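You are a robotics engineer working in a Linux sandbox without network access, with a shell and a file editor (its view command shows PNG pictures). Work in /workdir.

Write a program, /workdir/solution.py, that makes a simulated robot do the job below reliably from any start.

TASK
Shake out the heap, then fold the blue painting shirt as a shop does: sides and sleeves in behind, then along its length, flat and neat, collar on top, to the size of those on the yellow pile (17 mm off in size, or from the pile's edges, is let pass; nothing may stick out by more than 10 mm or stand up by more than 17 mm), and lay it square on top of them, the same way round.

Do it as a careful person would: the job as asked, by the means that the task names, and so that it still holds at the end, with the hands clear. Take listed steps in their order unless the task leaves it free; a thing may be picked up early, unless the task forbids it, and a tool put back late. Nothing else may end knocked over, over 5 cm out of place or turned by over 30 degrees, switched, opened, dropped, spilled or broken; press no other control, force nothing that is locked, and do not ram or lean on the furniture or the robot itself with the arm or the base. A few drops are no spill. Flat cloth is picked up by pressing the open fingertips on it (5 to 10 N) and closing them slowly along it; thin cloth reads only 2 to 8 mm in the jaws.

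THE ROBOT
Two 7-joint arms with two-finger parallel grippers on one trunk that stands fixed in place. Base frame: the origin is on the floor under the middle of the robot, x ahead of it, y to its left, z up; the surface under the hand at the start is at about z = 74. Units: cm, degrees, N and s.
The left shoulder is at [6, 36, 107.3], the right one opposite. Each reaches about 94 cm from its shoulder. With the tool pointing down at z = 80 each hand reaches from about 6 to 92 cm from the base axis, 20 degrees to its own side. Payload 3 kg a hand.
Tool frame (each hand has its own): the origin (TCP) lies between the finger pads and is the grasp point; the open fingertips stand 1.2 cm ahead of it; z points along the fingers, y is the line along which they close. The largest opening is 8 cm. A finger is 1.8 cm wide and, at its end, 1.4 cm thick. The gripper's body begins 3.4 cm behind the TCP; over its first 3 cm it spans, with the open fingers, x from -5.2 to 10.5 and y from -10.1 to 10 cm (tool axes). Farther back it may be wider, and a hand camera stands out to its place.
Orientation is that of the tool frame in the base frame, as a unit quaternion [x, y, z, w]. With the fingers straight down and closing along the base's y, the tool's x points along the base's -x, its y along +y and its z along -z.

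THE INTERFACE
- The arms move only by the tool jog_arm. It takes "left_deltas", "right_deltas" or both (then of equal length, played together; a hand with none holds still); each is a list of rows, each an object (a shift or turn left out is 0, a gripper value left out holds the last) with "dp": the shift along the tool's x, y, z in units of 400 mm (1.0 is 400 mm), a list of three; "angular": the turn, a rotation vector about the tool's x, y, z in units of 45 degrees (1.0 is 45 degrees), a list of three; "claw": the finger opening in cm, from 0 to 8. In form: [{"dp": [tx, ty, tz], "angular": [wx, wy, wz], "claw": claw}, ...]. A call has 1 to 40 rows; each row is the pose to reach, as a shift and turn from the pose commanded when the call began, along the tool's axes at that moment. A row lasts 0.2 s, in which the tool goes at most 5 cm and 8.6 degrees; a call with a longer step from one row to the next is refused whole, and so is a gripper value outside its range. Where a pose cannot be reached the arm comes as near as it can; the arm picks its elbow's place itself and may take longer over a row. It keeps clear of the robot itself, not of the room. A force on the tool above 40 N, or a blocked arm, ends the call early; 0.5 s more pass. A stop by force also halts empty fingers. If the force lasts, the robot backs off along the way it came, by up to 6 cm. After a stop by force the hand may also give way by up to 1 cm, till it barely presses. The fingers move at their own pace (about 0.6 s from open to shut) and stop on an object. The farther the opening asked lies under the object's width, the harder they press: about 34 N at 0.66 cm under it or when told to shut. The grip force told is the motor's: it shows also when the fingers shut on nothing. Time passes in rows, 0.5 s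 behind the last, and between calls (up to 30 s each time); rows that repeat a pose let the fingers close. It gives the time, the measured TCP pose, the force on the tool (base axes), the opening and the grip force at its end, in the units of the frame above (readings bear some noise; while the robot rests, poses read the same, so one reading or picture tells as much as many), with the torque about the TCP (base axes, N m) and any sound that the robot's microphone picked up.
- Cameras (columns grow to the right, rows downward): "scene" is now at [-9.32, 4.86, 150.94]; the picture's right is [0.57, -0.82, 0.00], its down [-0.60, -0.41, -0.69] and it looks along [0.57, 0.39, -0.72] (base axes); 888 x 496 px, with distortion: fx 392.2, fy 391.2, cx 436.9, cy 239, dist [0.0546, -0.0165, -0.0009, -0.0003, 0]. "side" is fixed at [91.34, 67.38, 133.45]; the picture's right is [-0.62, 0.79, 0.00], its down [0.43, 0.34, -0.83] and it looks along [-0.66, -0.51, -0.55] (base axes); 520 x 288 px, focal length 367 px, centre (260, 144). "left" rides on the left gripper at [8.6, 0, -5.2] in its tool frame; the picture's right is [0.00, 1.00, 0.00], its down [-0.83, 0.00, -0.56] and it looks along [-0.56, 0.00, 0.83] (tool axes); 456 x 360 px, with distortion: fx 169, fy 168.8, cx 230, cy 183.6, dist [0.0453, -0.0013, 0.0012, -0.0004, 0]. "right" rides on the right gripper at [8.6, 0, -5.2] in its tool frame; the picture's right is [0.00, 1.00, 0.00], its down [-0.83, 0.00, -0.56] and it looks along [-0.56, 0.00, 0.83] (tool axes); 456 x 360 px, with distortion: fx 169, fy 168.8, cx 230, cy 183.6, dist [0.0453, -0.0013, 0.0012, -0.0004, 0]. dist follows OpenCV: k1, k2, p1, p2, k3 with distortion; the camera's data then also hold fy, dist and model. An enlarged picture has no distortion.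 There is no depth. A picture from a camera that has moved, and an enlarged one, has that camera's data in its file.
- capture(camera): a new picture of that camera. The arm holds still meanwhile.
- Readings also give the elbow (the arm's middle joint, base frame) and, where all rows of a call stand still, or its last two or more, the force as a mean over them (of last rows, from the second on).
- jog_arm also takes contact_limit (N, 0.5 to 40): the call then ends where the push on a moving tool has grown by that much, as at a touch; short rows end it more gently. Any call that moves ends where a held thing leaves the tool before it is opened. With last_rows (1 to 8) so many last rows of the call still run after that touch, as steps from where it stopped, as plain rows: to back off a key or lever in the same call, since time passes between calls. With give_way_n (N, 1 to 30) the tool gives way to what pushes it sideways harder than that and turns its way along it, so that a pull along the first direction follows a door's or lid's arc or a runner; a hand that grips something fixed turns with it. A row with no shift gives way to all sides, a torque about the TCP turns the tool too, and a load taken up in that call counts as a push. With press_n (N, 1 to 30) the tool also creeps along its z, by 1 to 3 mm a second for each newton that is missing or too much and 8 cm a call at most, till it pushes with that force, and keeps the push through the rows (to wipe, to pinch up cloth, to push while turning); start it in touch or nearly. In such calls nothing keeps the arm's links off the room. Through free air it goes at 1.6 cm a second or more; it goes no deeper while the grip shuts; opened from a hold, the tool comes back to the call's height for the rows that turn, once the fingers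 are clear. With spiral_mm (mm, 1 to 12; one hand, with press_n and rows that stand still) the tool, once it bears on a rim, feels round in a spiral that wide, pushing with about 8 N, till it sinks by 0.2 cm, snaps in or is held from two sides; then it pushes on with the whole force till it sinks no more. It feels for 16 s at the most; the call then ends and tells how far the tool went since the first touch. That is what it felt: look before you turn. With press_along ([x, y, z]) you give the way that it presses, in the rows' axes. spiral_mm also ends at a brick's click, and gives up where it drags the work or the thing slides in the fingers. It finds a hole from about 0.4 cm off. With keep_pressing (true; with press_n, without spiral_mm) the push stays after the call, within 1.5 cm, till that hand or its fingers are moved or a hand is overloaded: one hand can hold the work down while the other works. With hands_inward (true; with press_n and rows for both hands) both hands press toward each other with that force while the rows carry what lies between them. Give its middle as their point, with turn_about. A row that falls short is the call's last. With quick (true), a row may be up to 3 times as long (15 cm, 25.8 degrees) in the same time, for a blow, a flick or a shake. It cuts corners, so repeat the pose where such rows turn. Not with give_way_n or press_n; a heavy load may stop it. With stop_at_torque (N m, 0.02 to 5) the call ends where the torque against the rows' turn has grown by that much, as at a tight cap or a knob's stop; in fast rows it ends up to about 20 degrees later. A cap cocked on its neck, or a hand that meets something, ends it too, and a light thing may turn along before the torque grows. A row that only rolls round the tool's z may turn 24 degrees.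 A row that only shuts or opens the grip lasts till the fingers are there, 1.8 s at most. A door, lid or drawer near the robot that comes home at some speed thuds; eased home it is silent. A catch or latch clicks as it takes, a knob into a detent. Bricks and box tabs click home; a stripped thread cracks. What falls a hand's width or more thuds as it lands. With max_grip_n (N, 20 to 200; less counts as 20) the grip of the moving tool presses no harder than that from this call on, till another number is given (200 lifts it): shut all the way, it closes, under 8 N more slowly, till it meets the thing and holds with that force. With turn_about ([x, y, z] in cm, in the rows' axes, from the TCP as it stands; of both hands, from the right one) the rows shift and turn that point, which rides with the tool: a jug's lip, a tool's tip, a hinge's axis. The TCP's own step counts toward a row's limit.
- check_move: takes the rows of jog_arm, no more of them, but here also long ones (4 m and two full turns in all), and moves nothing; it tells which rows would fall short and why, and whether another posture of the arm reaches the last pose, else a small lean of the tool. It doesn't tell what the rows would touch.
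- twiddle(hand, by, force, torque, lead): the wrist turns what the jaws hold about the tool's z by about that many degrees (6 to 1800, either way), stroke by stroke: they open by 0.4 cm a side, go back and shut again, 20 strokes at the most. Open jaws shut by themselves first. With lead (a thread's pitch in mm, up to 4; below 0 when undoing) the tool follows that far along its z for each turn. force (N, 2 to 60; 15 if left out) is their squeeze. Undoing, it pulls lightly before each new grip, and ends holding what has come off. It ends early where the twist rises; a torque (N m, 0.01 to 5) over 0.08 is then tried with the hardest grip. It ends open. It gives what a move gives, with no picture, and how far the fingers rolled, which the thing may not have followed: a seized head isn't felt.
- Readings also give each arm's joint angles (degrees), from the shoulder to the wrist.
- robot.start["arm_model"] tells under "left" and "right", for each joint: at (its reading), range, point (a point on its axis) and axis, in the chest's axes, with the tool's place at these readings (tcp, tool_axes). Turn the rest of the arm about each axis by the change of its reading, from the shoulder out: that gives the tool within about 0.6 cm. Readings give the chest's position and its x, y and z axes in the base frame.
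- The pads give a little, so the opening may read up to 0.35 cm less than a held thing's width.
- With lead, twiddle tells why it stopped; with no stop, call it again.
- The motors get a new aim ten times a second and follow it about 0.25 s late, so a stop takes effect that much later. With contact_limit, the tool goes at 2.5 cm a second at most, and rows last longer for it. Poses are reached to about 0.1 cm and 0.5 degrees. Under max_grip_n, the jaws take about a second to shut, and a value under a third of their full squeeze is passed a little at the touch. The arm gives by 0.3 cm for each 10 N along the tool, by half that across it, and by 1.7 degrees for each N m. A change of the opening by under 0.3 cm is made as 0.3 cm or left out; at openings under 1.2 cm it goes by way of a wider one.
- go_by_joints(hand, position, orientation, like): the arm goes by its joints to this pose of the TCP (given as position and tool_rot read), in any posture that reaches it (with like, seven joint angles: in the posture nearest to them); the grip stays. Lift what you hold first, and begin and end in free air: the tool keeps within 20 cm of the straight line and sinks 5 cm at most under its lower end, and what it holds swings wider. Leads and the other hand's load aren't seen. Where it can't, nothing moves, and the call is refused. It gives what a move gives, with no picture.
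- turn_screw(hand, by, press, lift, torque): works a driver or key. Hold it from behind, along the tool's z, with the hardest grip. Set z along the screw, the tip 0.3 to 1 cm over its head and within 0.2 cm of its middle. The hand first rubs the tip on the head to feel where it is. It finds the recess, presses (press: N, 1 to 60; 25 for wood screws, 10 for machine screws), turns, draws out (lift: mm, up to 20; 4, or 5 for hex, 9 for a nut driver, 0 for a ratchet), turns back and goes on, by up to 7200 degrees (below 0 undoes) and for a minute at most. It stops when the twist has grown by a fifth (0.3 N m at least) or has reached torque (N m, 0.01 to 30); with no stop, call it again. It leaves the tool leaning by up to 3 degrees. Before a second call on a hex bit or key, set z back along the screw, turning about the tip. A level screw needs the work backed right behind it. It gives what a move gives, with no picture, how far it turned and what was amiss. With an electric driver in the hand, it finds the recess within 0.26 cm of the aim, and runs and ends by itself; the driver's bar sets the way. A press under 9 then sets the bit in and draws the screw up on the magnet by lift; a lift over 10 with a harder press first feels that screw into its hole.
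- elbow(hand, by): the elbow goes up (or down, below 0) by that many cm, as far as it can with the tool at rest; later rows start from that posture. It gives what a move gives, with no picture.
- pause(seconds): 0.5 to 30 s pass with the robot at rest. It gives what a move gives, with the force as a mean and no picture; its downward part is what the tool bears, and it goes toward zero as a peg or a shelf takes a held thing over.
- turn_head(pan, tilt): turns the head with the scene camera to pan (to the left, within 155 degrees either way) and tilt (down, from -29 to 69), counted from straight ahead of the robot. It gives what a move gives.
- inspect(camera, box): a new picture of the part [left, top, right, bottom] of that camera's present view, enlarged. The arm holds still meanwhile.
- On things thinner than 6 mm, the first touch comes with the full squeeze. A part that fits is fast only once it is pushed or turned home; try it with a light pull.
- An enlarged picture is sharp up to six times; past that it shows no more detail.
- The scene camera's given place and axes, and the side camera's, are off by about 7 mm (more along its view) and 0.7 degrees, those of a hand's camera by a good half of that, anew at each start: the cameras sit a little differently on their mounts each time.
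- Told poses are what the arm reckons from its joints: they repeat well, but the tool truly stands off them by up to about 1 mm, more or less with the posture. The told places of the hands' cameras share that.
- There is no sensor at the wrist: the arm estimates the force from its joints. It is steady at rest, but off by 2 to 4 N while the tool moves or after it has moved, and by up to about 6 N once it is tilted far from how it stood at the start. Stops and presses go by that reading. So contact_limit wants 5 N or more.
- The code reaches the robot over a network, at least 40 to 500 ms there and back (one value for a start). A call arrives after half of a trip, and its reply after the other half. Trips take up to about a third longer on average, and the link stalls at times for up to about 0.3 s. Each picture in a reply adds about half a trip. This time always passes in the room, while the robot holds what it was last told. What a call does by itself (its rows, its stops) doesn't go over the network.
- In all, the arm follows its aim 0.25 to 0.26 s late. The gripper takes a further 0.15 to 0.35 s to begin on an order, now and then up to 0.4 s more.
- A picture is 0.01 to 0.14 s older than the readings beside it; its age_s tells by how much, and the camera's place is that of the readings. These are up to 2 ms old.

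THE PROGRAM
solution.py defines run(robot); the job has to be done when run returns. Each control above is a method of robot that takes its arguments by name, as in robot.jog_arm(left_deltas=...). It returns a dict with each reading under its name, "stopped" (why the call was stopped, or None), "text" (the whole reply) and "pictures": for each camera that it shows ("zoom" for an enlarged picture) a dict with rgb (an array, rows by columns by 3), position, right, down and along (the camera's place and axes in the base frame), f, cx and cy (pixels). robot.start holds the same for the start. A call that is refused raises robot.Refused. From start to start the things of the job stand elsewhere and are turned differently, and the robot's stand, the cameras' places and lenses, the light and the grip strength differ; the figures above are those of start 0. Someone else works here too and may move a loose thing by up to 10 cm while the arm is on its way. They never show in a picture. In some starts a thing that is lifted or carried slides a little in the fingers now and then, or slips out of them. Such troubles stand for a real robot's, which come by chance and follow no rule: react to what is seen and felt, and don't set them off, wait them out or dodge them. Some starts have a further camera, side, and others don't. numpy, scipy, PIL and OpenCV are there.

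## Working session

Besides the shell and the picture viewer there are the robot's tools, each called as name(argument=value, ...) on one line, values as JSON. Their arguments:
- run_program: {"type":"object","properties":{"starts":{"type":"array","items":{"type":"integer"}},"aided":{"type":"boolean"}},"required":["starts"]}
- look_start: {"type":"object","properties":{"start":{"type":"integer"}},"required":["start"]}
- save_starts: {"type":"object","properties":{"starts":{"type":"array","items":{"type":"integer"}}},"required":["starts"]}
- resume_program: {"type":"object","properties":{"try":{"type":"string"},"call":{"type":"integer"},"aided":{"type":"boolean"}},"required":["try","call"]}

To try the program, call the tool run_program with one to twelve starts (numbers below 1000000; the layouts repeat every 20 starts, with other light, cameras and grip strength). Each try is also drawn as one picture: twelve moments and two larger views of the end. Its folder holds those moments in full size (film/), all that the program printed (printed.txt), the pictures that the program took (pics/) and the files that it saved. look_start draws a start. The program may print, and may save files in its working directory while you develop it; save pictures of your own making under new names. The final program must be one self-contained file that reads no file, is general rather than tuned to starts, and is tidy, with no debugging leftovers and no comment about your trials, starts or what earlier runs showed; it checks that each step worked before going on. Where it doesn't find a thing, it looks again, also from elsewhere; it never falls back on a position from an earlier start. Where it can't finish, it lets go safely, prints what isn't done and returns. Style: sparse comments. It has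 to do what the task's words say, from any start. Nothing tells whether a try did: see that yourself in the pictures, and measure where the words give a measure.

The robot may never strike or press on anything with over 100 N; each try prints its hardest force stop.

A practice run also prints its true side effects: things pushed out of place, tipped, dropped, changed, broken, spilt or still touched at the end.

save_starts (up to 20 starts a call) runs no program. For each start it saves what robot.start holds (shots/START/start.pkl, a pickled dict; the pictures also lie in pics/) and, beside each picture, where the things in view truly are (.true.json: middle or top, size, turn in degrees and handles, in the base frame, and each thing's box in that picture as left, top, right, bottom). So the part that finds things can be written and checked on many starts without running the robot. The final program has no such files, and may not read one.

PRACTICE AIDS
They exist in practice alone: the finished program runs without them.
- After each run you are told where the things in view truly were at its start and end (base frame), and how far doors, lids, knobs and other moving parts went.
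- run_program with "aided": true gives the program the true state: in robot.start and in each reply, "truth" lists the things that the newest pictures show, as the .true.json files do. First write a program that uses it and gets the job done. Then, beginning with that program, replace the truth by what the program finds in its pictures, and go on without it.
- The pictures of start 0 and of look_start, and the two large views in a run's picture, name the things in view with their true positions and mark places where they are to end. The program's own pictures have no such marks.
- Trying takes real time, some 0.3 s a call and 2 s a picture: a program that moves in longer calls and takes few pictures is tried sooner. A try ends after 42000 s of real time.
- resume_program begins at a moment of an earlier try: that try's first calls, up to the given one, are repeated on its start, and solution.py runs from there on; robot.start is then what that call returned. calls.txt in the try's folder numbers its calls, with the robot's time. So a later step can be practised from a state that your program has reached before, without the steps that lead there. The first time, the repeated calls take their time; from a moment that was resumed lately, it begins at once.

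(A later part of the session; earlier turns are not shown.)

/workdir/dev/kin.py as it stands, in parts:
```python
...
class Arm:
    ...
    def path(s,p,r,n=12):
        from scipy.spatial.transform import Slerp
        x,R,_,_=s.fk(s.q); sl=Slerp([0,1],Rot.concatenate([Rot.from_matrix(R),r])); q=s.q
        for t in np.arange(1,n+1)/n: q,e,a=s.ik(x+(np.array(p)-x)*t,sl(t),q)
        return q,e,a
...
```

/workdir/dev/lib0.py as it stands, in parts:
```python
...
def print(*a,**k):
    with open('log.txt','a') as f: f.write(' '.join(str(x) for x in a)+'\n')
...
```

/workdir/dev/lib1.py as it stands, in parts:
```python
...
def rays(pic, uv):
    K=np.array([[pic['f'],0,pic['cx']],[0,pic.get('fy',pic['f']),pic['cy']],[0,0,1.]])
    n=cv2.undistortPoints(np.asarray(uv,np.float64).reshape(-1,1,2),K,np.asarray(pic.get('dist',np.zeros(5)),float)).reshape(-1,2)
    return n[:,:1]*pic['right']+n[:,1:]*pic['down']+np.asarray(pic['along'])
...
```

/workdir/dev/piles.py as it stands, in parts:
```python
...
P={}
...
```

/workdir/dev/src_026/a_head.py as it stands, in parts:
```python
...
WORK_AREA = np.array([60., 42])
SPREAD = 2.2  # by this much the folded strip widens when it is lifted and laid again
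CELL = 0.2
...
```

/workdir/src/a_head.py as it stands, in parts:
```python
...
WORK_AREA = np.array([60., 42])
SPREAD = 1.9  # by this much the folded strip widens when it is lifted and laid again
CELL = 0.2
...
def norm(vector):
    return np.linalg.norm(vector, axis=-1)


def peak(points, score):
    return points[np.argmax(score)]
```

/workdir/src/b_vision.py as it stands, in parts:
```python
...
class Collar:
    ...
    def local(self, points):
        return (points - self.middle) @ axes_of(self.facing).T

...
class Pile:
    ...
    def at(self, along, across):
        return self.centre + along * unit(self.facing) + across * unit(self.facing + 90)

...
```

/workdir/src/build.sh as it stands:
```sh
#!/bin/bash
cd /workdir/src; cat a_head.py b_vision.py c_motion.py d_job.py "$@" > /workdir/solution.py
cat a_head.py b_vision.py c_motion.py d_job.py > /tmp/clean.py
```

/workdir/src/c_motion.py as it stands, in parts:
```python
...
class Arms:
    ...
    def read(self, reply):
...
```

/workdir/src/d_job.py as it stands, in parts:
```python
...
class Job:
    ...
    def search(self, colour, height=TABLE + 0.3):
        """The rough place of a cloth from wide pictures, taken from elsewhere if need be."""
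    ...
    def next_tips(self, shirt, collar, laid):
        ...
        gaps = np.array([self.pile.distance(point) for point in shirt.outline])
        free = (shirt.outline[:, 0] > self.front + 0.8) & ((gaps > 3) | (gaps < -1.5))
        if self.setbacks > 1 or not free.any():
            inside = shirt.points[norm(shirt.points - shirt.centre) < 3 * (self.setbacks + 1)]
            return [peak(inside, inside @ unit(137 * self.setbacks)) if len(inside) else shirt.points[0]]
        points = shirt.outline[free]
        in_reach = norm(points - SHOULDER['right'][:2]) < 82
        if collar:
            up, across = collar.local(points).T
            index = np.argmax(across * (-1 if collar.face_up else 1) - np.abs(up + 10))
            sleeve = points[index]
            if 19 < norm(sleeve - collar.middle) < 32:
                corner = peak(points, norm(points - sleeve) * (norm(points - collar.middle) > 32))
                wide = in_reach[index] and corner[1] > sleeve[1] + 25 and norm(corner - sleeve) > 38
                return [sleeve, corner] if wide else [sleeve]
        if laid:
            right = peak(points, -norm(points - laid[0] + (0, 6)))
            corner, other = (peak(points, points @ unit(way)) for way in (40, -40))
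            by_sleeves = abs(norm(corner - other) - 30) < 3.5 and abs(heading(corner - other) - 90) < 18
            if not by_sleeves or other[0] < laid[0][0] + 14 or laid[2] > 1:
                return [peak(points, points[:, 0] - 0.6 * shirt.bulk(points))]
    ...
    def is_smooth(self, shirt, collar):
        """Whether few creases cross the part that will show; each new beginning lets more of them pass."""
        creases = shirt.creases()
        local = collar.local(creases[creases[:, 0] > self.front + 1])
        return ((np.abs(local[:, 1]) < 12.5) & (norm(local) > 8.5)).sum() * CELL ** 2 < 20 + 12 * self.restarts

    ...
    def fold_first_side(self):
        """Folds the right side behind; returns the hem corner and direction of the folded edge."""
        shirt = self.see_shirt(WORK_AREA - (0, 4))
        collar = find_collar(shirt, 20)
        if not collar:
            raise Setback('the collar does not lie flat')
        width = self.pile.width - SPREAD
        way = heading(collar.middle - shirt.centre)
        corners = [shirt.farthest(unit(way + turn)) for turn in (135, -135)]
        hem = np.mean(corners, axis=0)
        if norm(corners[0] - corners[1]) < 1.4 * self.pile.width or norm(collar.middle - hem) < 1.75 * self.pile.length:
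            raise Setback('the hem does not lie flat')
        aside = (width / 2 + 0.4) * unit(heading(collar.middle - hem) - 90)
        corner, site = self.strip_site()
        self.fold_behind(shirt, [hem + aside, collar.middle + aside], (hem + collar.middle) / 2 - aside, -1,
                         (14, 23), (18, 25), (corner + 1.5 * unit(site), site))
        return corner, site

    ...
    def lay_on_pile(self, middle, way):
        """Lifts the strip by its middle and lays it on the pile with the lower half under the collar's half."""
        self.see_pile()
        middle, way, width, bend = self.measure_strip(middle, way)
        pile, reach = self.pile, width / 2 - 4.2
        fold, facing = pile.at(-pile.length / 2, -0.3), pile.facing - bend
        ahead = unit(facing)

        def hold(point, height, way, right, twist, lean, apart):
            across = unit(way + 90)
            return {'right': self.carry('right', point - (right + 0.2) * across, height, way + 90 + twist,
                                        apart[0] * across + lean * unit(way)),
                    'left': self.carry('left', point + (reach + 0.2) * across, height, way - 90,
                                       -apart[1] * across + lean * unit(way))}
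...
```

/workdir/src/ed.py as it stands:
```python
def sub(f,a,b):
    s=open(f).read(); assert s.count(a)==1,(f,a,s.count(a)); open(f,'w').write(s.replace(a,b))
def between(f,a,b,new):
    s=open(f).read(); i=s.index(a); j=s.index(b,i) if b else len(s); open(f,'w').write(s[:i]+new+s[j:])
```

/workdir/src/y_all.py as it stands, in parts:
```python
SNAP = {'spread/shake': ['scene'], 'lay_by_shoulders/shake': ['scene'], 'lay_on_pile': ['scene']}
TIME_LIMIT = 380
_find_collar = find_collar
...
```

```bash
cd /workdir; find runs -name '*.png' | grep -v film.png | head; for r in 20 28 37 38; do echo == $r; grep -E "creases|area|beyond|Trying|Not done|lies on|CHECK|release|pinch |stopped" runs/030_start$r/printed.txt | sed -E 's/ F\[[^]]*\] q\[[^]]*\]//g; s/np.float64//' | cut -c1-200; done
```

```text
== 20
#12 t=27.2 r=90 survey/see_pile/feel_height | l [58.8,10.1,79.3] w2.96 | r [60.0,-28.0,100.0] w7.99 stopped in row 23 (left hand): the force on the tool changed by as much as was asked; the commanded 
   area 296 spots 4 collar None loose ((14.5), False, [4.5, 7.25], [48.0, 38.0], -171)
#18 t=46.3 r=507 trail/pinch | l [52.7,47.6,75.6] w0.41 | r [60.0,-28.0,100.0] w7.99 
#23 t=63.4 r=968 trail/release | l [41.9,26.0,85.3] w3.94 | r [60.0,-28.0,100.0] w7.99 
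   area 582 spots 11 collar None loose None
#28 t=80.6 r=1293 spread/pinch | l [56.5,67.8,75.7] w0.37 | r [41.4,25.4,75.6] w0.37 
#34 t=97.5 r=1664 spread/release | l [40.2,69.4,85.3] w3.94 | r [39.9,22.9,85.4] w4.05 
   area 995 spots 13 collar 1.3 loose ((1.3), True, [8.5, 8.5], [61.0, 31.0], -45)
#39 t=112.2 r=1791 lay_by_shoulders/pinch | l [66.7,42.6,75.5] w0.27 | r [53.1,27.5,75.5] w0.34 
#44 t=125.5 r=2064 lay_by_shoulders/release | l [57.8,50.2,82.2] w3.94 | r [57.7,29.5,83.6] w4.05 
   area 811 spots 12 collar 2.2 loose ((2.2), True, [8.5, 8.5], [62.0, 38.0], -3)
   creases 21
#49 t=144.2 r=2281 lay_by_shoulders/pinch | l [58.1,49.9,75.5] w0.41 | r [55.7,27.1,75.5] w0.41 
#54 t=157.6 r=2517 lay_by_shoulders/release | l [66.4,50.6,82.2] w4.01 | r [63.7,26.5,84.9] w3.98 
   area 1097 spots 13 collar 2.3 loose ((2.3), True, [8.5, 6.5], [71.0, 39.0], -5)
   creases 12
#59 t=176.0 r=2690 tug/pinch | l [68.1,39.0,75.5] w0.48 | r [60.0,-28.1,100.0] w7.99 
#61 t=179.6 r=2757 tug/release | l [78.1,38.9,81.4] w3.94 | r [60.1,-28.1,99.9] w7.99 
   area 1281 spots 12 collar 6.1 loose ((6.1), True, [8.5, 8.5], [81.0, 38.0], -5)
   area 1280 spots 12 collar 5.7 loose ((5.7), True, [8.5, 8.5], [81.0, 38.0], -6)
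#68 t=193.8 r=2860 fold_first_side/fold_behind/pinch | l [77.4,31.1,75.5] w0.37 | r [39.4,36.9,75.4] w0.41 
#70 t=200.9 r=2998 fold_first_side/fold_behind/release | l [77.2,24.7,83.9] w3.47 | r [38.9,23.4,83.9] w3.50 
#75 t=213.4 r=3084 fold_second_side/fold_behind/pinch | l [76.7,40.8,75.5] w0.44 | r [37.9,37.4,75.6] w0.44 
#77 t=221.3 r=3235 fold_second_side/fold_behind/release | l [76.5,43.8,83.8] w3.54 | r [37.4,40.3,83.9] w3.54 
#84 t=240.8 r=3424 lay_on_pile/pinch | l [57.1,37.3,75.9] w0.82 | r [58.1,26.5,75.6] w0.71 
   beyond [-0.   0.   0.3  1. ]
   beyond [ 0.1 -0.   0.1  0.9]
   beyond [0.2 0.4 0.1 0.5]
The folded shirt lies on the pile.
== 28
#12 t=25.4 r=85 survey/see_pile/feel_height | l [57.9,9.8,79.3] w3.02 | r [60.0,-28.0,100.0] w8.00 stopped in row 22 (left hand): the force on the tool changed by as much as was asked; the commanded p
   area 295 spots 7 collar None loose ((18.9), False, [6.5, 8.5], [62.0, 47.0], 56)
#17 t=40.5 r=476 trail/pinch | l [62.3,30.6,75.7] w0.31 | r [60.0,-28.0,100.0] w8.00 
#21 t=54.5 r=859 trail/release | l [41.8,28.1,85.3] w4.00 | r [60.0,-28.0,100.0] w8.00 
   area 603 spots 12 collar None loose None
#26 t=80.3 r=1427 spread/pinch | l [52.4,74.5,75.5] w0.28 | r [41.2,28.0,75.6] w0.39 
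#32 t=97.8 r=1795 spread/release | l [40.0,71.2,85.1] w3.98 | r [39.9,24.8,85.4] w3.95 
   area 1045 spots 13 collar 2.3 loose ((2.3), True, [8.5, 8.5], [62.0, 33.0], -42)
#37 t=117.6 r=2049 lay_by_shoulders/pinch | l [67.4,45.0,75.6] w0.32 | r [54.4,29.2,75.6] w0.37 
#42 t=132.8 r=2320 lay_by_shoulders/release | l [58.8,49.5,82.1] w3.98 | r [58.8,28.4,83.6] w3.95 
   area 878 spots 12 collar 1.8 loose ((1.8), True, [8.5, 8.5], [63.0, 36.0], 1)
   creases 25
#47 t=154.9 r=2663 lay_by_shoulders/pinch | l [59.0,48.7,75.5] w0.26 | r [57.9,24.4,75.7] w0.41 
#52 t=167.8 r=2903 lay_by_shoulders/release | l [68.6,49.0,82.1] w3.96 | r [65.5,24.8,84.8] w4.00 
   area 1189 spots 14 collar 1.3 loose ((1.3), True, [8.5, 8.5], [72.0, 36.0], -2)
   creases 12
#58 t=188.2 r=3054 tug/pinch | l [69.8,36.2,75.5] w0.28 | r [60.0,-28.0,100.1] w8.00 
#60 t=191.7 r=3102 tug/release | l [78.5,36.3,81.4] w3.96 | r [60.1,-28.0,100.1] w8.00 
   area 1332 spots 11 collar 1.8 loose ((1.8), True, [8.5, 8.5], [81.0, 36.0], 1)
   area 1333 spots 12 collar 1.7 loose ((1.7), True, [8.5, 8.5], [81.0, 37.0], 1)
#67 t=206.1 r=3180 fold_first_side/fold_behind/pinch | l [78.3,29.2,75.5] w0.39 | r [39.0,33.1,75.6] w0.39 
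#69 t=213.0 r=3346 fold_first_side/fold_behind/release | l [77.9,23.7,83.8] w3.46 | r [38.6,22.4,84.0] w3.46 
#74 t=226.3 r=3437 fold_second_side/fold_behind/pinch | l [77.2,39.8,75.5] w0.36 | r [37.4,38.3,75.6] w0.33 
#76 t=232.4 r=3581 fold_second_side/fold_behind/release | l [77.0,43.0,83.8] w3.45 | r [37.4,41.3,83.7] w3.52 
#83 t=253.8 r=3876 lay_on_pile/pinch | l [57.9,37.1,75.9] w0.70 | r [58.6,26.4,75.7] w0.72 
   beyond [-0.6 -0.1  0.9  1.7]
   beyond [-0.6  0.1  0.8  1.1]
   beyond [-0.6  0.2  0.9  1.1]
The folded shirt lies on the pile.
== 37
#12 t=29.5 r=99 survey/see_pile/feel_height | l [62.2,8.8,79.0] w2.98 | r [60.0,-28.0,100.0] w8.01 stopped in row 23 (left hand): the force on the tool changed by as much as was asked; the commanded p
   area 303 spots 4 collar None loose ((14.2), False, [4.5, 7.75], [47.0, 38.0], -171)
#18 t=49.8 r=487 trail/pinch | l [52.5,47.4,75.6] w0.34 | r [60.0,-28.0,100.0] w8.01 
#23 t=68.2 r=958 trail/release | l [41.5,23.4,85.5] w3.98 | r [60.0,-28.0,100.0] w8.01 
   area 641 spots 8 collar None loose ((24.2), False, [8.5, 5.0], [60.0, 63.0], 33)
#28 t=85.7 r=1216 spread/pinch | l [55.7,66.7,75.5] w0.31 | r [40.9,23.0,75.5] w0.42 
#34 t=105.4 r=1645 spread/release | l [39.9,69.4,85.2] w3.98 | r [39.9,22.8,85.3] w4.00 
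   area 1086 spots 12 collar 2.1 loose ((2.1), True, [8.5, 8.5], [62.0, 32.0], -42)
#39 t=121.8 r=1784 lay_by_shoulders/pinch | l [66.8,43.9,75.5] w0.26 | r [54.2,27.7,75.5] w0.42 
#44 t=137.1 r=2086 lay_by_shoulders/release | l [59.1,49.4,82.2] w4.05 | r [59.5,28.2,83.4] w3.98 
   area 878 spots 15 collar 3.0 loose ((3.0), True, [8.5, 8.5], [64.0, 36.0], 1)
   creases 28
#49 t=156.5 r=2297 lay_by_shoulders/pinch | l [59.3,48.2,75.5] w0.32 | r [56.9,25.0,75.7] w0.42 
#54 t=171.6 r=2548 lay_by_shoulders/release | l [67.7,50.2,82.1] w4.00 | r [64.1,26.0,84.6] w3.98 
   area 1206 spots 13 collar 1.2 loose ((1.2), True, [8.5, 7.25], [72.0, 38.0], 0)
   creases 29
#59 t=192.5 r=2751 spread/pinch | l [62.5,60.6,75.4] w0.42 | r [36.4,27.7,75.4] w0.46 
#65 t=212.4 r=3091 spread/release | l [40.1,69.2,85.3] w4.01 | r [39.5,22.7,85.1] w3.98 
   area 955 spots 8 collar 0.8 loose ((0.8), True, [8.5, 8.5], [60.0, 55.0], 34)
#70 t=230.0 r=3324 trail/pinch | l [63.5,30.6,75.5] w0.36 | r [59.9,-28.0,100.1] w7.97 
#74 t=246.2 r=3586 trail/release | l [41.6,23.7,85.1] w4.05 | r [59.9,-28.0,100.0] w7.97 
   area 596 spots 10 collar 8.5 loose ((8.5), True, [8.5, 8.5], [55.0, 39.0], -34)
#79 t=269.2 r=3955 lay_by_shoulders/pinch | l [57.3,51.0,75.7] w0.36 | r [48.3,34.1,75.8] w0.24 
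#80 t=270.8 r=3988 lay_by_shoulders | l [52.5,51.1,83.0] w0.31 | r [48.6,33.5,82.7] w0.09 stopped in row 4 (right hand): the held thing left the tool; the commanded pose is now the measured one
Trying again, as a move was stopped: stopped in row 4 (right hand): the held thing left the tool; the commanded pose is now the measured one.
#82 t=280.4 r=4239 recover/let_go/release | l [55.8,44.5,91.2] w4.00 | r [52.0,27.0,91.2] w3.98 
   area 218 spots 1 collar None loose ((17.4), True, [4.25, 8.0], [62.0, 42.0], -11)
#87 t=299.3 r=4580 trail/pinch | l [47.9,44.8,76.4] w0.42 | r [59.8,-28.0,100.2] w7.97 
#91 t=314.9 r=4802 trail/release | l [41.6,23.2,85.7] w3.96 | r [59.9,-27.9,100.2] w7.97 
   area 577 spots 7 collar None loose ((20.8), False, [3.75, 7.25], [55.0, 37.0], -39)
#96 t=334.1 r=5010 spread/pinch | l [49.6,62.9,75.4] w0.37 | r [40.2,23.0,75.7] w0.48 
#98 t=344.0 r=5227 spread/pull_taut | l [68.6,68.3,117.8] w0.36 | r [59.8,18.9,117.6] w0.00 stopped in row 18 (right hand): the held thing left the tool; the commanded pose is now the measured one
Trying again, as the right hand has no hold of the cloth.
#100 t=353.2 r=5493 recover/let_go/release | l [52.0,45.0,91.2] w3.96 | r [59.9,-28.1,100.0] w7.97 
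   area 332 spots 0 collar None loose ((18.6), True, [3.5, 4.75], [43.0, 49.0], -204)
#106 t=370.4 r=5742 trail/pinch | l [60.4,53.6,75.5] w0.36 | r [60.0,-27.9,100.1] w7.97 
#110 t=387.7 r=6208 trail/release | l [41.7,23.5,85.4] w4.05 | r [60.0,-27.8,100.1] w7.97 
Not done: the shirt could not be laid out.
== 38
#12 t=29.3 r=95 survey/see_pile/feel_height | l [60.6,8.2,79.2] w2.99 | r [60.0,-28.0,99.9] w8.01 stopped in row 22 (left hand): the force on the tool changed by as much as was asked; the commanded po
   area 309 spots 6 collar None loose ((15.3), False, [4.25, 7.75], [47.0, 38.0], -171)
#18 t=51.2 r=523 trail/pinch | l [52.4,47.6,75.5] w0.26 | r [60.0,-28.0,100.0] w8.01 
#23 t=69.5 r=970 trail/release | l [41.6,26.1,85.2] w3.95 | r [60.0,-28.0,100.0] w8.01 
   area 635 spots 0 collar None loose None
#28 t=88.1 r=1261 spread/pinch | l [59.9,69.7,75.4] w0.34 | r [40.3,26.7,75.6] w0.36 
#34 t=107.7 r=1677 spread/release | l [39.6,69.4,85.3] w4.00 | r [39.6,22.8,85.3] w3.95 
   area 906 spots 7 collar 2.2 loose ((2.2), True, [8.5, 8.5], [59.0, 32.0], -42)
#39 t=128.6 r=1941 lay_by_shoulders/pinch | l [64.3,44.0,75.5] w0.39 | r [51.1,27.8,75.6] w0.42 
#44 t=143.5 r=2197 lay_by_shoulders/release | l [61.5,47.2,82.2] w4.00 | r [61.7,26.0,83.5] w3.98 
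   area 918 spots 15 collar 2.4 loose ((2.4), True, [7.25, 8.5], [66.0, 35.0], 2)
   creases 16
#49 t=165.0 r=2448 lay_by_shoulders/pinch | l [61.5,47.0,75.6] w0.36 | r [61.0,24.2,75.7] w0.34 
#54 t=178.8 r=2686 lay_by_shoulders/release | l [70.5,47.4,82.2] w4.00 | r [67.7,23.9,85.9] w4.00 
   area 1288 spots 16 collar 1.4 loose ((1.4), True, [7.25, 8.5], [75.0, 34.0], -4)
   creases 21
#59 t=202.8 r=2981 spread/pinch | l [36.0,55.0,75.6] w0.34 | r [64.2,22.3,75.8] w0.39 
#61 t=211.2 r=3113 spread/pull_taut | l [68.6,67.7,117.6] w0.21 | r [59.5,19.0,117.8] w0.39 stopped in row 12 (left hand): the force on the tool changed by as much as was asked; the commanded pose now
#65 t=221.4 r=3328 spread/release | l [39.5,69.0,85.4] w4.03 | r [39.6,22.8,85.0] w3.98 
   area 922 spots 8 collar 1.2 loose ((1.2), True, [8.5, 8.5], [57.0, 28.0], -44)
#70 t=241.8 r=3545 lay_by_shoulders/pinch | l [62.2,40.4,75.5] w0.36 | r [48.5,24.7,75.6] w0.44 
#75 t=257.8 r=3837 lay_by_shoulders/release | l [61.8,46.6,82.2] w3.98 | r [61.9,26.2,83.5] w3.98 
   area 894 spots 15 collar 3.0 loose ((3.0), True, [7.75, 7.0], [66.0, 34.0], 0)
   creases 13
#80 t=278.0 r=4099 lay_by_shoulders/pinch | l [61.6,45.0,75.6] w0.31 | r [60.1,24.1,75.6] w0.42 
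#85 t=292.1 r=4448 lay_by_shoulders/release | l [70.3,46.2,82.2] w4.00 | r [67.1,23.8,85.4] w3.98 
   area 1239 spots 15 collar 2.0 loose ((2.0), True, [8.5, 8.5], [74.0, 35.0], -2)
   creases 15
#90 t=310.8 r=4596 tug/pinch | l [71.6,35.4,75.4] w0.36 | r [60.0,-27.9,100.1] w7.98 
#92 t=314.8 r=4647 tug/release | l [79.4,35.4,81.5] w3.98 | r [60.0,-27.9,100.1] w7.98 
   area 1344 spots 16 collar 5.2 loose ((5.2), True, [8.5, 8.5], [83.0, 35.0], 0)
   area 1345 spots 15 collar 5.3 loose ((5.3), True, [8.5, 8.5], [83.0, 35.0], 0)
#99 t=331.5 r=4727 fold_first_side/fold_behind/pinch | l [79.4,28.2,75.4] w0.42 | r [39.8,31.4,75.5] w0.42 
#101 t=340.0 r=4870 fold_first_side/fold_behind/release | l [78.0,21.8,83.9] w3.48 | r [38.4,20.6,84.0] w3.51 
#106 t=354.3 r=4966 fold_second_side/fold_behind/pinch | l [77.7,37.8,75.5] w0.39 | r [37.6,36.8,75.7] w0.39 
#108 t=361.7 r=5117 fold_second_side/fold_behind/release | l [77.6,41.4,83.9] w3.51 | r [37.3,39.8,84.0] w3.46 
#115 t=385.5 r=5524 lay_on_pile/pinch | l [57.4,35.4,75.9] w0.78 | r [58.1,26.4,75.8] w0.78 
   beyond [-0.2 -0.3  0.5  1.5]
   beyond [-0.  -0.1  0.4  1.3]
   beyond [-0.2  0.2  0.5  1. ]
The folded shirt lies on the pile.
```

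View /workdir/runs/030_start20/film.png

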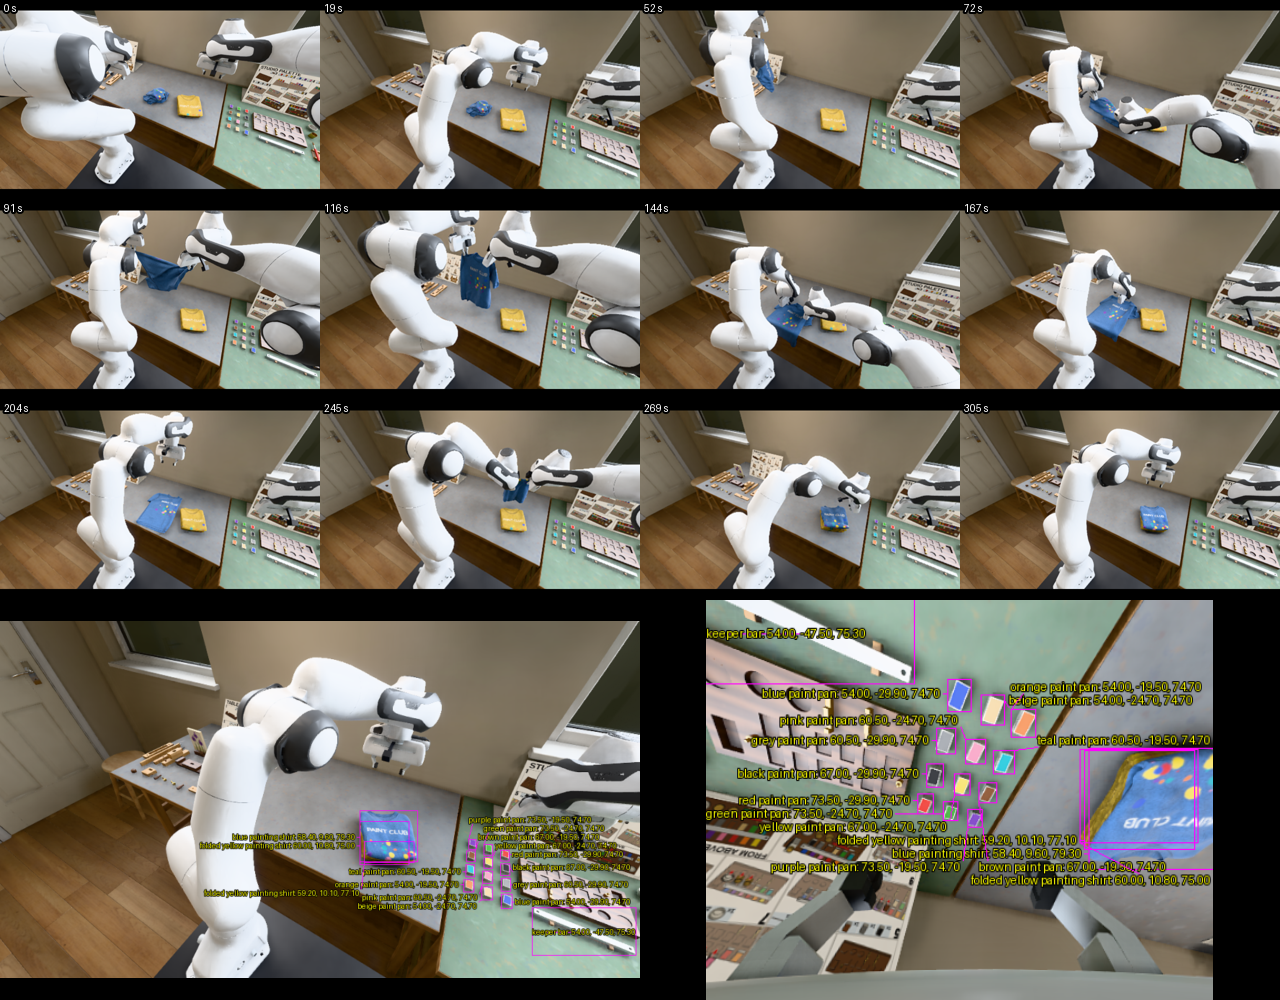

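```bash
cd /workdir; cat > /workdir/src/tr.py <<'E'
"""True corners of strip and packet in the pile's frame: python3 tr.py runs..."""
import sys,re,ast,numpy as np
sys.path.insert(0,'/workdir/dev')
from piles import P
for r in sys.argv[1:]:
    L=open(f'/workdir/runs/{r}/printed.txt').read().split('\n'); t=P[int(r.split('start')[1])%20]; a=np.radians(t['yaw']+90)
    A=np.array([[np.cos(a),np.sin(a)],[-np.sin(a),np.cos(a)]]); print('==',r,t['size'],t['yaw']+90)
    for i,l in enumerate(L):
        if 'inspect' in l and re.search('see_result|measure_strip|fold_second|fold_first',l) and 'truth' in L[i+1]:
            m=re.search(r'corners=(\S+) own_corners=(\S+) neck=(\S+) top_z=(\S+)',L[i+1]); C,O,N=[np.array(ast.literal_eval(m[k])) for k in (1,2,3)]
            f=(lambda p:((p[...,:2]-t['centre'][:2])@A.T).round(1).tolist()) if 'see_result' in l else (lambda p:p[...,:2].tolist())
            print(l.split()[-1].split('/')[-3][:11],'C',f(C),'O',f(O),'N',f(N),m[4])
E
cd src; python3 tr.py 030_start20 030_start28 030_start38 028_start3 028_start19 | tr -d ' ' | sed 's/O/  O/; s/N/  N/; s/C/  C/'
```

```text
==030_start20[18.9,22.9,2.1]23.0
fold_first_  C[[38.3,27.9],[75.1,25.4],[79.1,52.5],[40.8,58.8]]  O[[40.8,57.7],[38.0,28.8],[63.3,22.8],[69.3,51.9]]  N[78.9,38.5]76.6
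fold_second  C[[36.2,48.1],[37.2,24.4],[78.7,25.8],[74.9,49.7]]  O[[36.5,47.0],[38.2,28.6],[70.8,39.2],[66.5,49.4]]  N[78.4,34.9]76.6
measure_str  C[[36.7,39.0],[39.4,23.4],[79.8,27.1],[78.6,42.8]]  O[[37.9,35.4],[38.8,29.9],[70.2,40.2],[70.9,30.2]]  N[78.6,36.3]76.8
see_result  C[[-10.9,7.1],[-10.4,-9.1],[10.1,-9.1],[9.9,8.7]]  O[[4.8,4.4],[5.8,-4.1],[4.3,2.3],[6.4,-3.5]]  N[10.0,0.4]82.2
see_result  C[[-11.1,7.6],[-10.9,-8.7],[9.5,-9.7],[10.6,9.0]]  O[[5.0,4.7],[6.3,-3.9],[4.5,2.6],[6.5,-3.4]]  N[10.5,0.6]81.1
see_result  C[[-11.0,7.8],[-11.0,-8.6],[9.6,-9.5],[10.6,9.2]]  O[[5.0,4.9],[6.3,-3.9],[4.5,2.7],[6.5,-3.3]]  N[10.5,0.7]80.9
==030_start28[18.9,22.9,2.1]-17.0
fold_first_  C[[39.7,55.1],[37.9,24.6],[76.0,22.4],[75.3,52.9]]  O[[40.1,54.9],[38.1,25.0],[66.8,26.7],[67.8,53.3]]  N[79.5,36.2]76.9
fold_second  C[[36.2,46.9],[37.6,23.4],[79.0,24.0],[72.4,52.0]]  O[[36.6,46.7],[38.4,27.1],[72.0,38.3],[66.7,53.1]]  N[79.1,33.6]76.8
measure_str  C[[37.4,40.7],[38.2,24.2],[80.2,25.8],[78.1,43.0]]  O[[38.0,35.4],[39.1,29.0],[71.9,39.8],[72.3,27.4]]  N[79.5,35.3]76.1
see_result  C[[-11.9,-9.2],[8.0,-11.1],[8.2,9.2],[-11.0,7.5]]  O[[7.6,4.2],[4.4,-6.8],[4.9,2.9],[5.2,-3.8]]  N[9.6,-1.3]82.1
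see_result  C[[-12.1,-9.0],[9.0,-10.5],[8.1,9.8],[-11.0,8.0]]  O[[7.6,4.5],[5.2,-6.7],[5.1,3.1],[5.5,-3.6]]  N[9.8,-0.7]81.2
see_result  C[[-12.1,-8.9],[9.0,-10.4],[8.0,10.1],[-11.3,8.2]]  O[[7.6,4.7],[5.3,-6.4],[5.1,3.2],[5.6,-3.5]]  N[9.8,-0.6]81.0
==030_start38[18.9,22.9,2.1]-11.0
fold_first_  C[[39.8,22.8],[77.6,22.6],[78.9,49.9],[40.8,54.2]]  O[[41.1,54.0],[39.8,22.8],[66.8,16.8],[70.7,49.6]]  N[80.3,35.4]76.5
fold_second  C[[36.9,46.2],[38.6,21.2],[78.3,22.3],[75.3,47.3]]  O[[37.2,45.9],[38.6,24.4],[71.6,33.6],[68.2,48.1]]  N[79.1,31.8]76.7
measure_str  C[[37.5,38.2],[40.1,20.9],[79.8,24.2],[79.3,40.4]]  O[[37.9,32.4],[39.1,25.4],[71.4,35.4],[72.0,25.9]]  N[79.5,33.7]76.5
see_result  C[[-11.3,-7.2],[8.9,-10.7],[8.8,9.8],[-10.9,8.0]]  O[[7.5,3.7],[6.2,-6.2],[5.3,0.7],[4.8,-5.4]]  N[10.1,0.1]81.8
see_result  C[[-10.5,-8.6],[8.6,-10.5],[8.9,10.0],[-11.0,8.4]]  O[[7.5,3.7],[6.2,-6.4],[5.3,0.7],[4.6,-5.5]]  N[10.2,0.1]81.1
see_result  C[[-10.5,-8.6],[8.6,-10.2],[8.7,10.2],[-11.1,8.4]]  O[[7.7,3.9],[6.2,-6.0],[5.3,0.9],[4.7,-5.3]]  N[10.3,0.5]81.0
==028_start3[18.9,22.9,2.1]-2.0
fold_first_  C[[40.7,52.2],[39.1,21.9],[74.9,19.6],[76.2,49.7]]  O[[41.1,52.4],[39.4,22.5],[65.4,19.0],[68.9,56.3]]  N[80.9,34.4]77.5
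fold_second  C[[38.2,22.0],[77.7,20.5],[71.6,52.9],[40.3,48.8]]  O[[40.4,47.7],[38.9,28.4],[71.7,34.2],[71.6,52.9]]  N[79.5,28.7]77.1
measure_str  C[[38.4,23.2],[79.3,21.4],[80.2,37.0],[40.3,39.3]]  O[[40.4,32.6],[39.7,29.9],[71.9,35.1],[73.2,23.4]]  N[80.2,29.4]77.3
see_result  C[[-11.7,7.0],[-10.8,-7.8],[10.4,-7.2],[10.2,9.0]]  O[[4.4,1.5],[5.7,-3.2],[3.6,5.0],[5.5,-4.0]]  N[10.3,1.5]82.5
see_result  C[[-11.8,7.2],[-10.7,-7.9],[10.4,-7.1],[10.1,10.3]]  O[[4.8,1.6],[6.2,-3.1],[4.0,5.1],[5.7,-4.0]]  N[10.9,1.6]81.5
==028_start19[18.9,22.9,2.1]-11.0
fold_first_  C[[39.3,50.8],[38.4,20.8],[75.2,17.6],[70.3,55.9]]  O[[39.7,50.9],[38.7,20.8],[67.6,15.0],[69.4,56.7]]  N[80.7,33.9]77.0
fold_second  C[[38.0,45.8],[38.2,21.3],[79.0,19.7],[71.8,52.8]]  O[[38.4,45.8],[38.3,27.7],[71.7,34.5],[71.8,52.8]]  N[79.7,28.2]75.8
measure_str  C[[37.6,22.6],[79.1,20.8],[79.1,37.6],[38.6,39.8]]  O[[37.8,34.1],[38.0,29.4],[71.4,36.2],[70.3,24.0]]  N[79.8,28.8]76.4
see_result  C[[-10.6,-7.5],[9.9,-8.3],[9.1,10.1],[-11.4,7.1]]  O[[4.5,3.4],[5.1,-1.8],[3.8,5.6],[4.3,-3.8]]  N[10.3,0.5]82.6
see_result  C[[-10.7,-7.6],[10.5,-8.1],[9.4,10.3],[-11.5,7.4]]  O[[5.3,3.7],[6.3,-1.7],[4.2,5.9],[4.6,-3.7]]  N[11.0,0.7]81.5
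```

View /workdir/runs/030_start38/film.png

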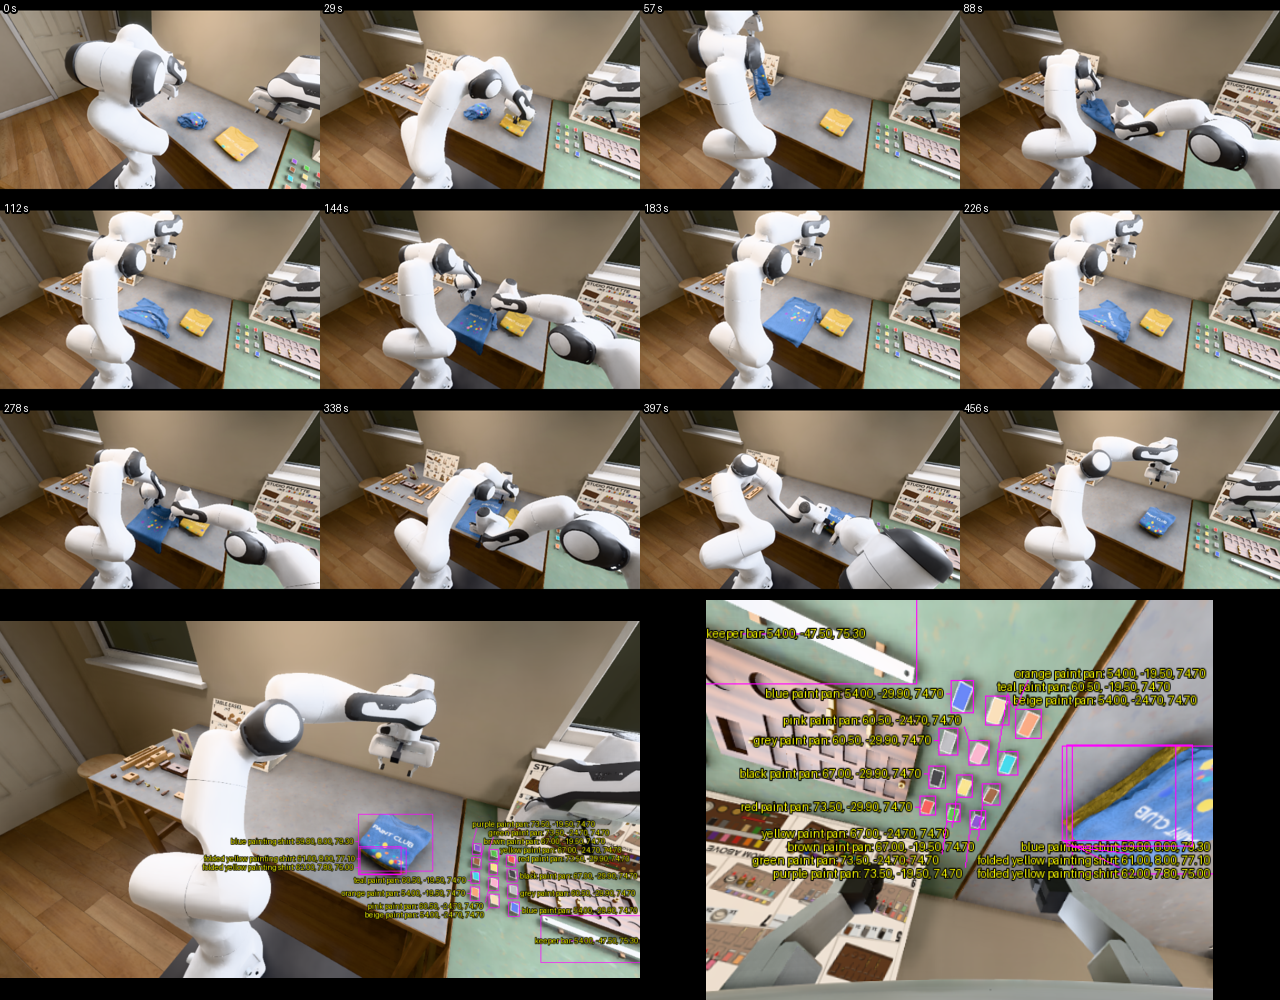

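View /workdir/runs/030_start37/film.png

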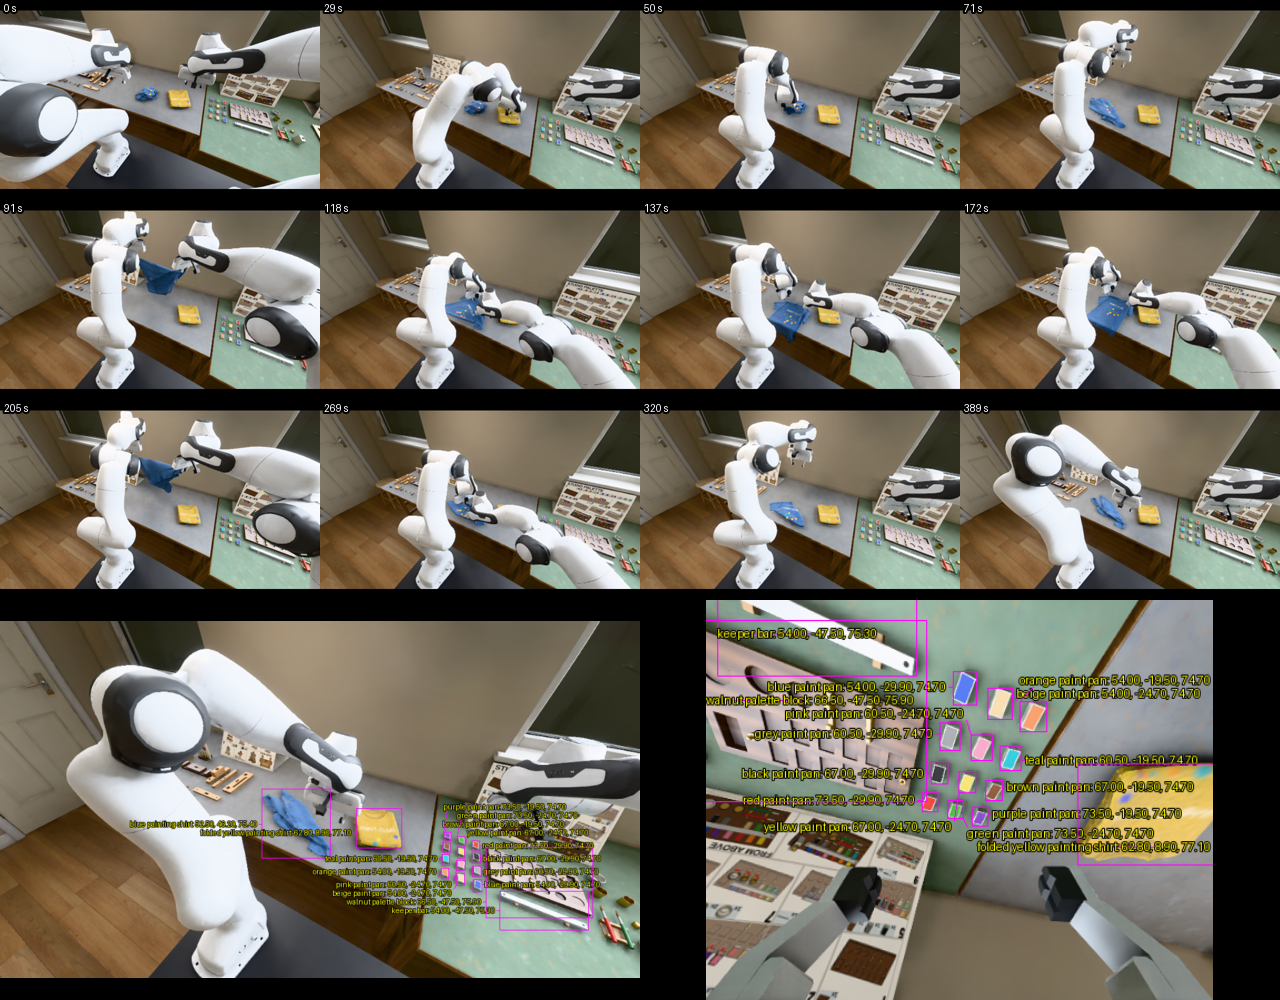

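```bash
cd /workdir/src; cat > /tmp/e2.py <<'E'
from ed import *
f='d_job.py'
sub('a_head.py','SPREAD = 1.9 ','SPREAD = 2.2 ')
sub(f,"aside = (width / 2 + 0.4) *","aside = (width / 2 - 0.3) *")
sub(f,"pile.at(-pile.length / 2, -0.3)","pile.at(-pile.length / 2, 0)")
sub(f,"< 20 + 12 * self.restarts","< 32 + 12 * self.restarts")
between(f,"            up, across = collar.local(points).T","                corner = peak(points, norm(points - sleeve)",
'''            up, across = collar.local(shirt.outline).T
            sleeve = peak(shirt.outline, across * (-1 if collar.face_up else 1) - np.abs(up + 10))
            if 19 < norm(sleeve - collar.middle) < 32:
                index = np.argmin(norm(points - sleeve))
                sleeve = points[index]
''')
sub('y_all.py',"TIME_LIMIT = 380","TIME_LIMIT = 330")
E
PYTHONPATH=. python3 /tmp/e2.py; ./build.sh; sed -n '/def next_tips/,/laying out by/p' d_job.py; timeout 400 python3 mock3.py fw 2 3 2>&1 | cut -c1-500; ./build.sh z_dev.py y_all.py
```

```text
    def next_tips(self, shirt, collar, laid):
        """One tip to trail the shirt by, or two to spread it by.

        The aim is the wearer's left sleeve in the right hand and the opposite hem corner in the left:
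        laid down from there, the collar lies face up and in reach of both hands.
        """
        gaps = np.array([self.pile.distance(point) for point in shirt.outline])
        free = (shirt.outline[:, 0] > self.front + 0.8) & ((gaps > 3) | (gaps < -1.5))
        if self.setbacks > 1 or not free.any():
            inside = shirt.points[norm(shirt.points - shirt.centre) < 3 * (self.setbacks + 1)]
            return [peak(inside, inside @ unit(137 * self.setbacks)) if len(inside) else shirt.points[0]]
        points = shirt.outline[free]
        in_reach = norm(points - SHOULDER['right'][:2]) < 82
        if collar:
            up, across = collar.local(shirt.outline).T
            sleeve = peak(shirt.outline, across * (-1 if collar.face_up else 1) - np.abs(up + 10))
            if 19 < norm(sleeve - collar.middle) < 32:
                index = np.argmin(norm(points - sleeve))
                sleeve = points[index]
                corner = peak(points, norm(points - sleeve) * (norm(points - collar.middle) > 32))
                wide = in_reach[index] and corner[1] > sleeve[1] + 25 and norm(corner - sleeve) > 38
                return [sleeve, corner] if wide else [sleeve]
        if laid:
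            right = peak(points, -norm(points - laid[0] + (0, 6)))
            corner, other = (peak(points, points @ unit(way)) for way in (40, -40))
            by_sleeves = abs(norm(corner - other) - 30) < 3.5 and abs(heading(corner - other) - 90) < 18
            if not by_sleeves or other[0] < laid[0][0] + 14 or laid[2] > 1:
                return [peak(points, points[:, 0] - 0.6 * shirt.bulk(points))]
            return [peak(points, -norm(points - laid[1] - (0, 6)))] if shirt.face_up() else [right, corner]
        apart = norm(points[:, None] - points) * in_reach[:, None] * (points[:, None, 1] < points[:, 1] - 15)
        if apart.max() > 33:
            return list(points[list(np.unravel_index(apart.argmax(), apart.shape))])
        return [peak(points, 0.3 * norm(points - shirt.centre) - shirt.bulk(points))]

    # ---- laying out by the shoulders
== seed 2 time 164 |0 l[9,-15] trail |1 l[-13,-43] r[20,-17] spread |2 l[-11,-4] r[7,-3] lay_by_shoulders |3 l[-11,-4] r[10,-4] lay_by_shoulders |4 l[0,-1] tug |5 |6
    flat / 
== seed 3 time 541 |0 l[12,-43] trail |1 l[-19,-8] r[15,-44] spread |2 l[22,-11] trail |3 l[-5,-38] r[7,-3] lay_by_shoulders |4 l[-9,-43] r[22,-11] spread |5 l[-11,-4] r[7,-3] lay_by_shoulders |6 l[-11,-4] r[11,-4] lay_by_shoulders |7 l[-13,-6] r[15,-37] spread |8 l[-15,-41] trail |9 l[17,-7] rNone |10 l[17,-7] r[-13,-42] spread |11 l[-23,-13] trail |12 l[15,-36] r[-23,-12] spread |13 l[22,-11] trail |14 l[-23,-13] rNone |15 l[-13,-42] r[22,-12] spread |16 l[-11,-4] r[7,-3] lay_by_shoulders |17 
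    a pinch caught nothing. / a pinch caught nothing. / flat / 
times [164, 541] mean 352.5
```

```bash
cd /workdir/src; echo "SNAP = {'lay_on_pile': ['scene']}" >> y_all.py; ./build.sh z_dev.py y_all.py; python3 -c "compile(open('/workdir/solution.py').read(),'s','exec')"; mkdir -p /workdir/dev/src_031; cp a_head.py b_vision.py c_motion.py d_job.py /workdir/dev/src_031
```

```text
(no output)
```

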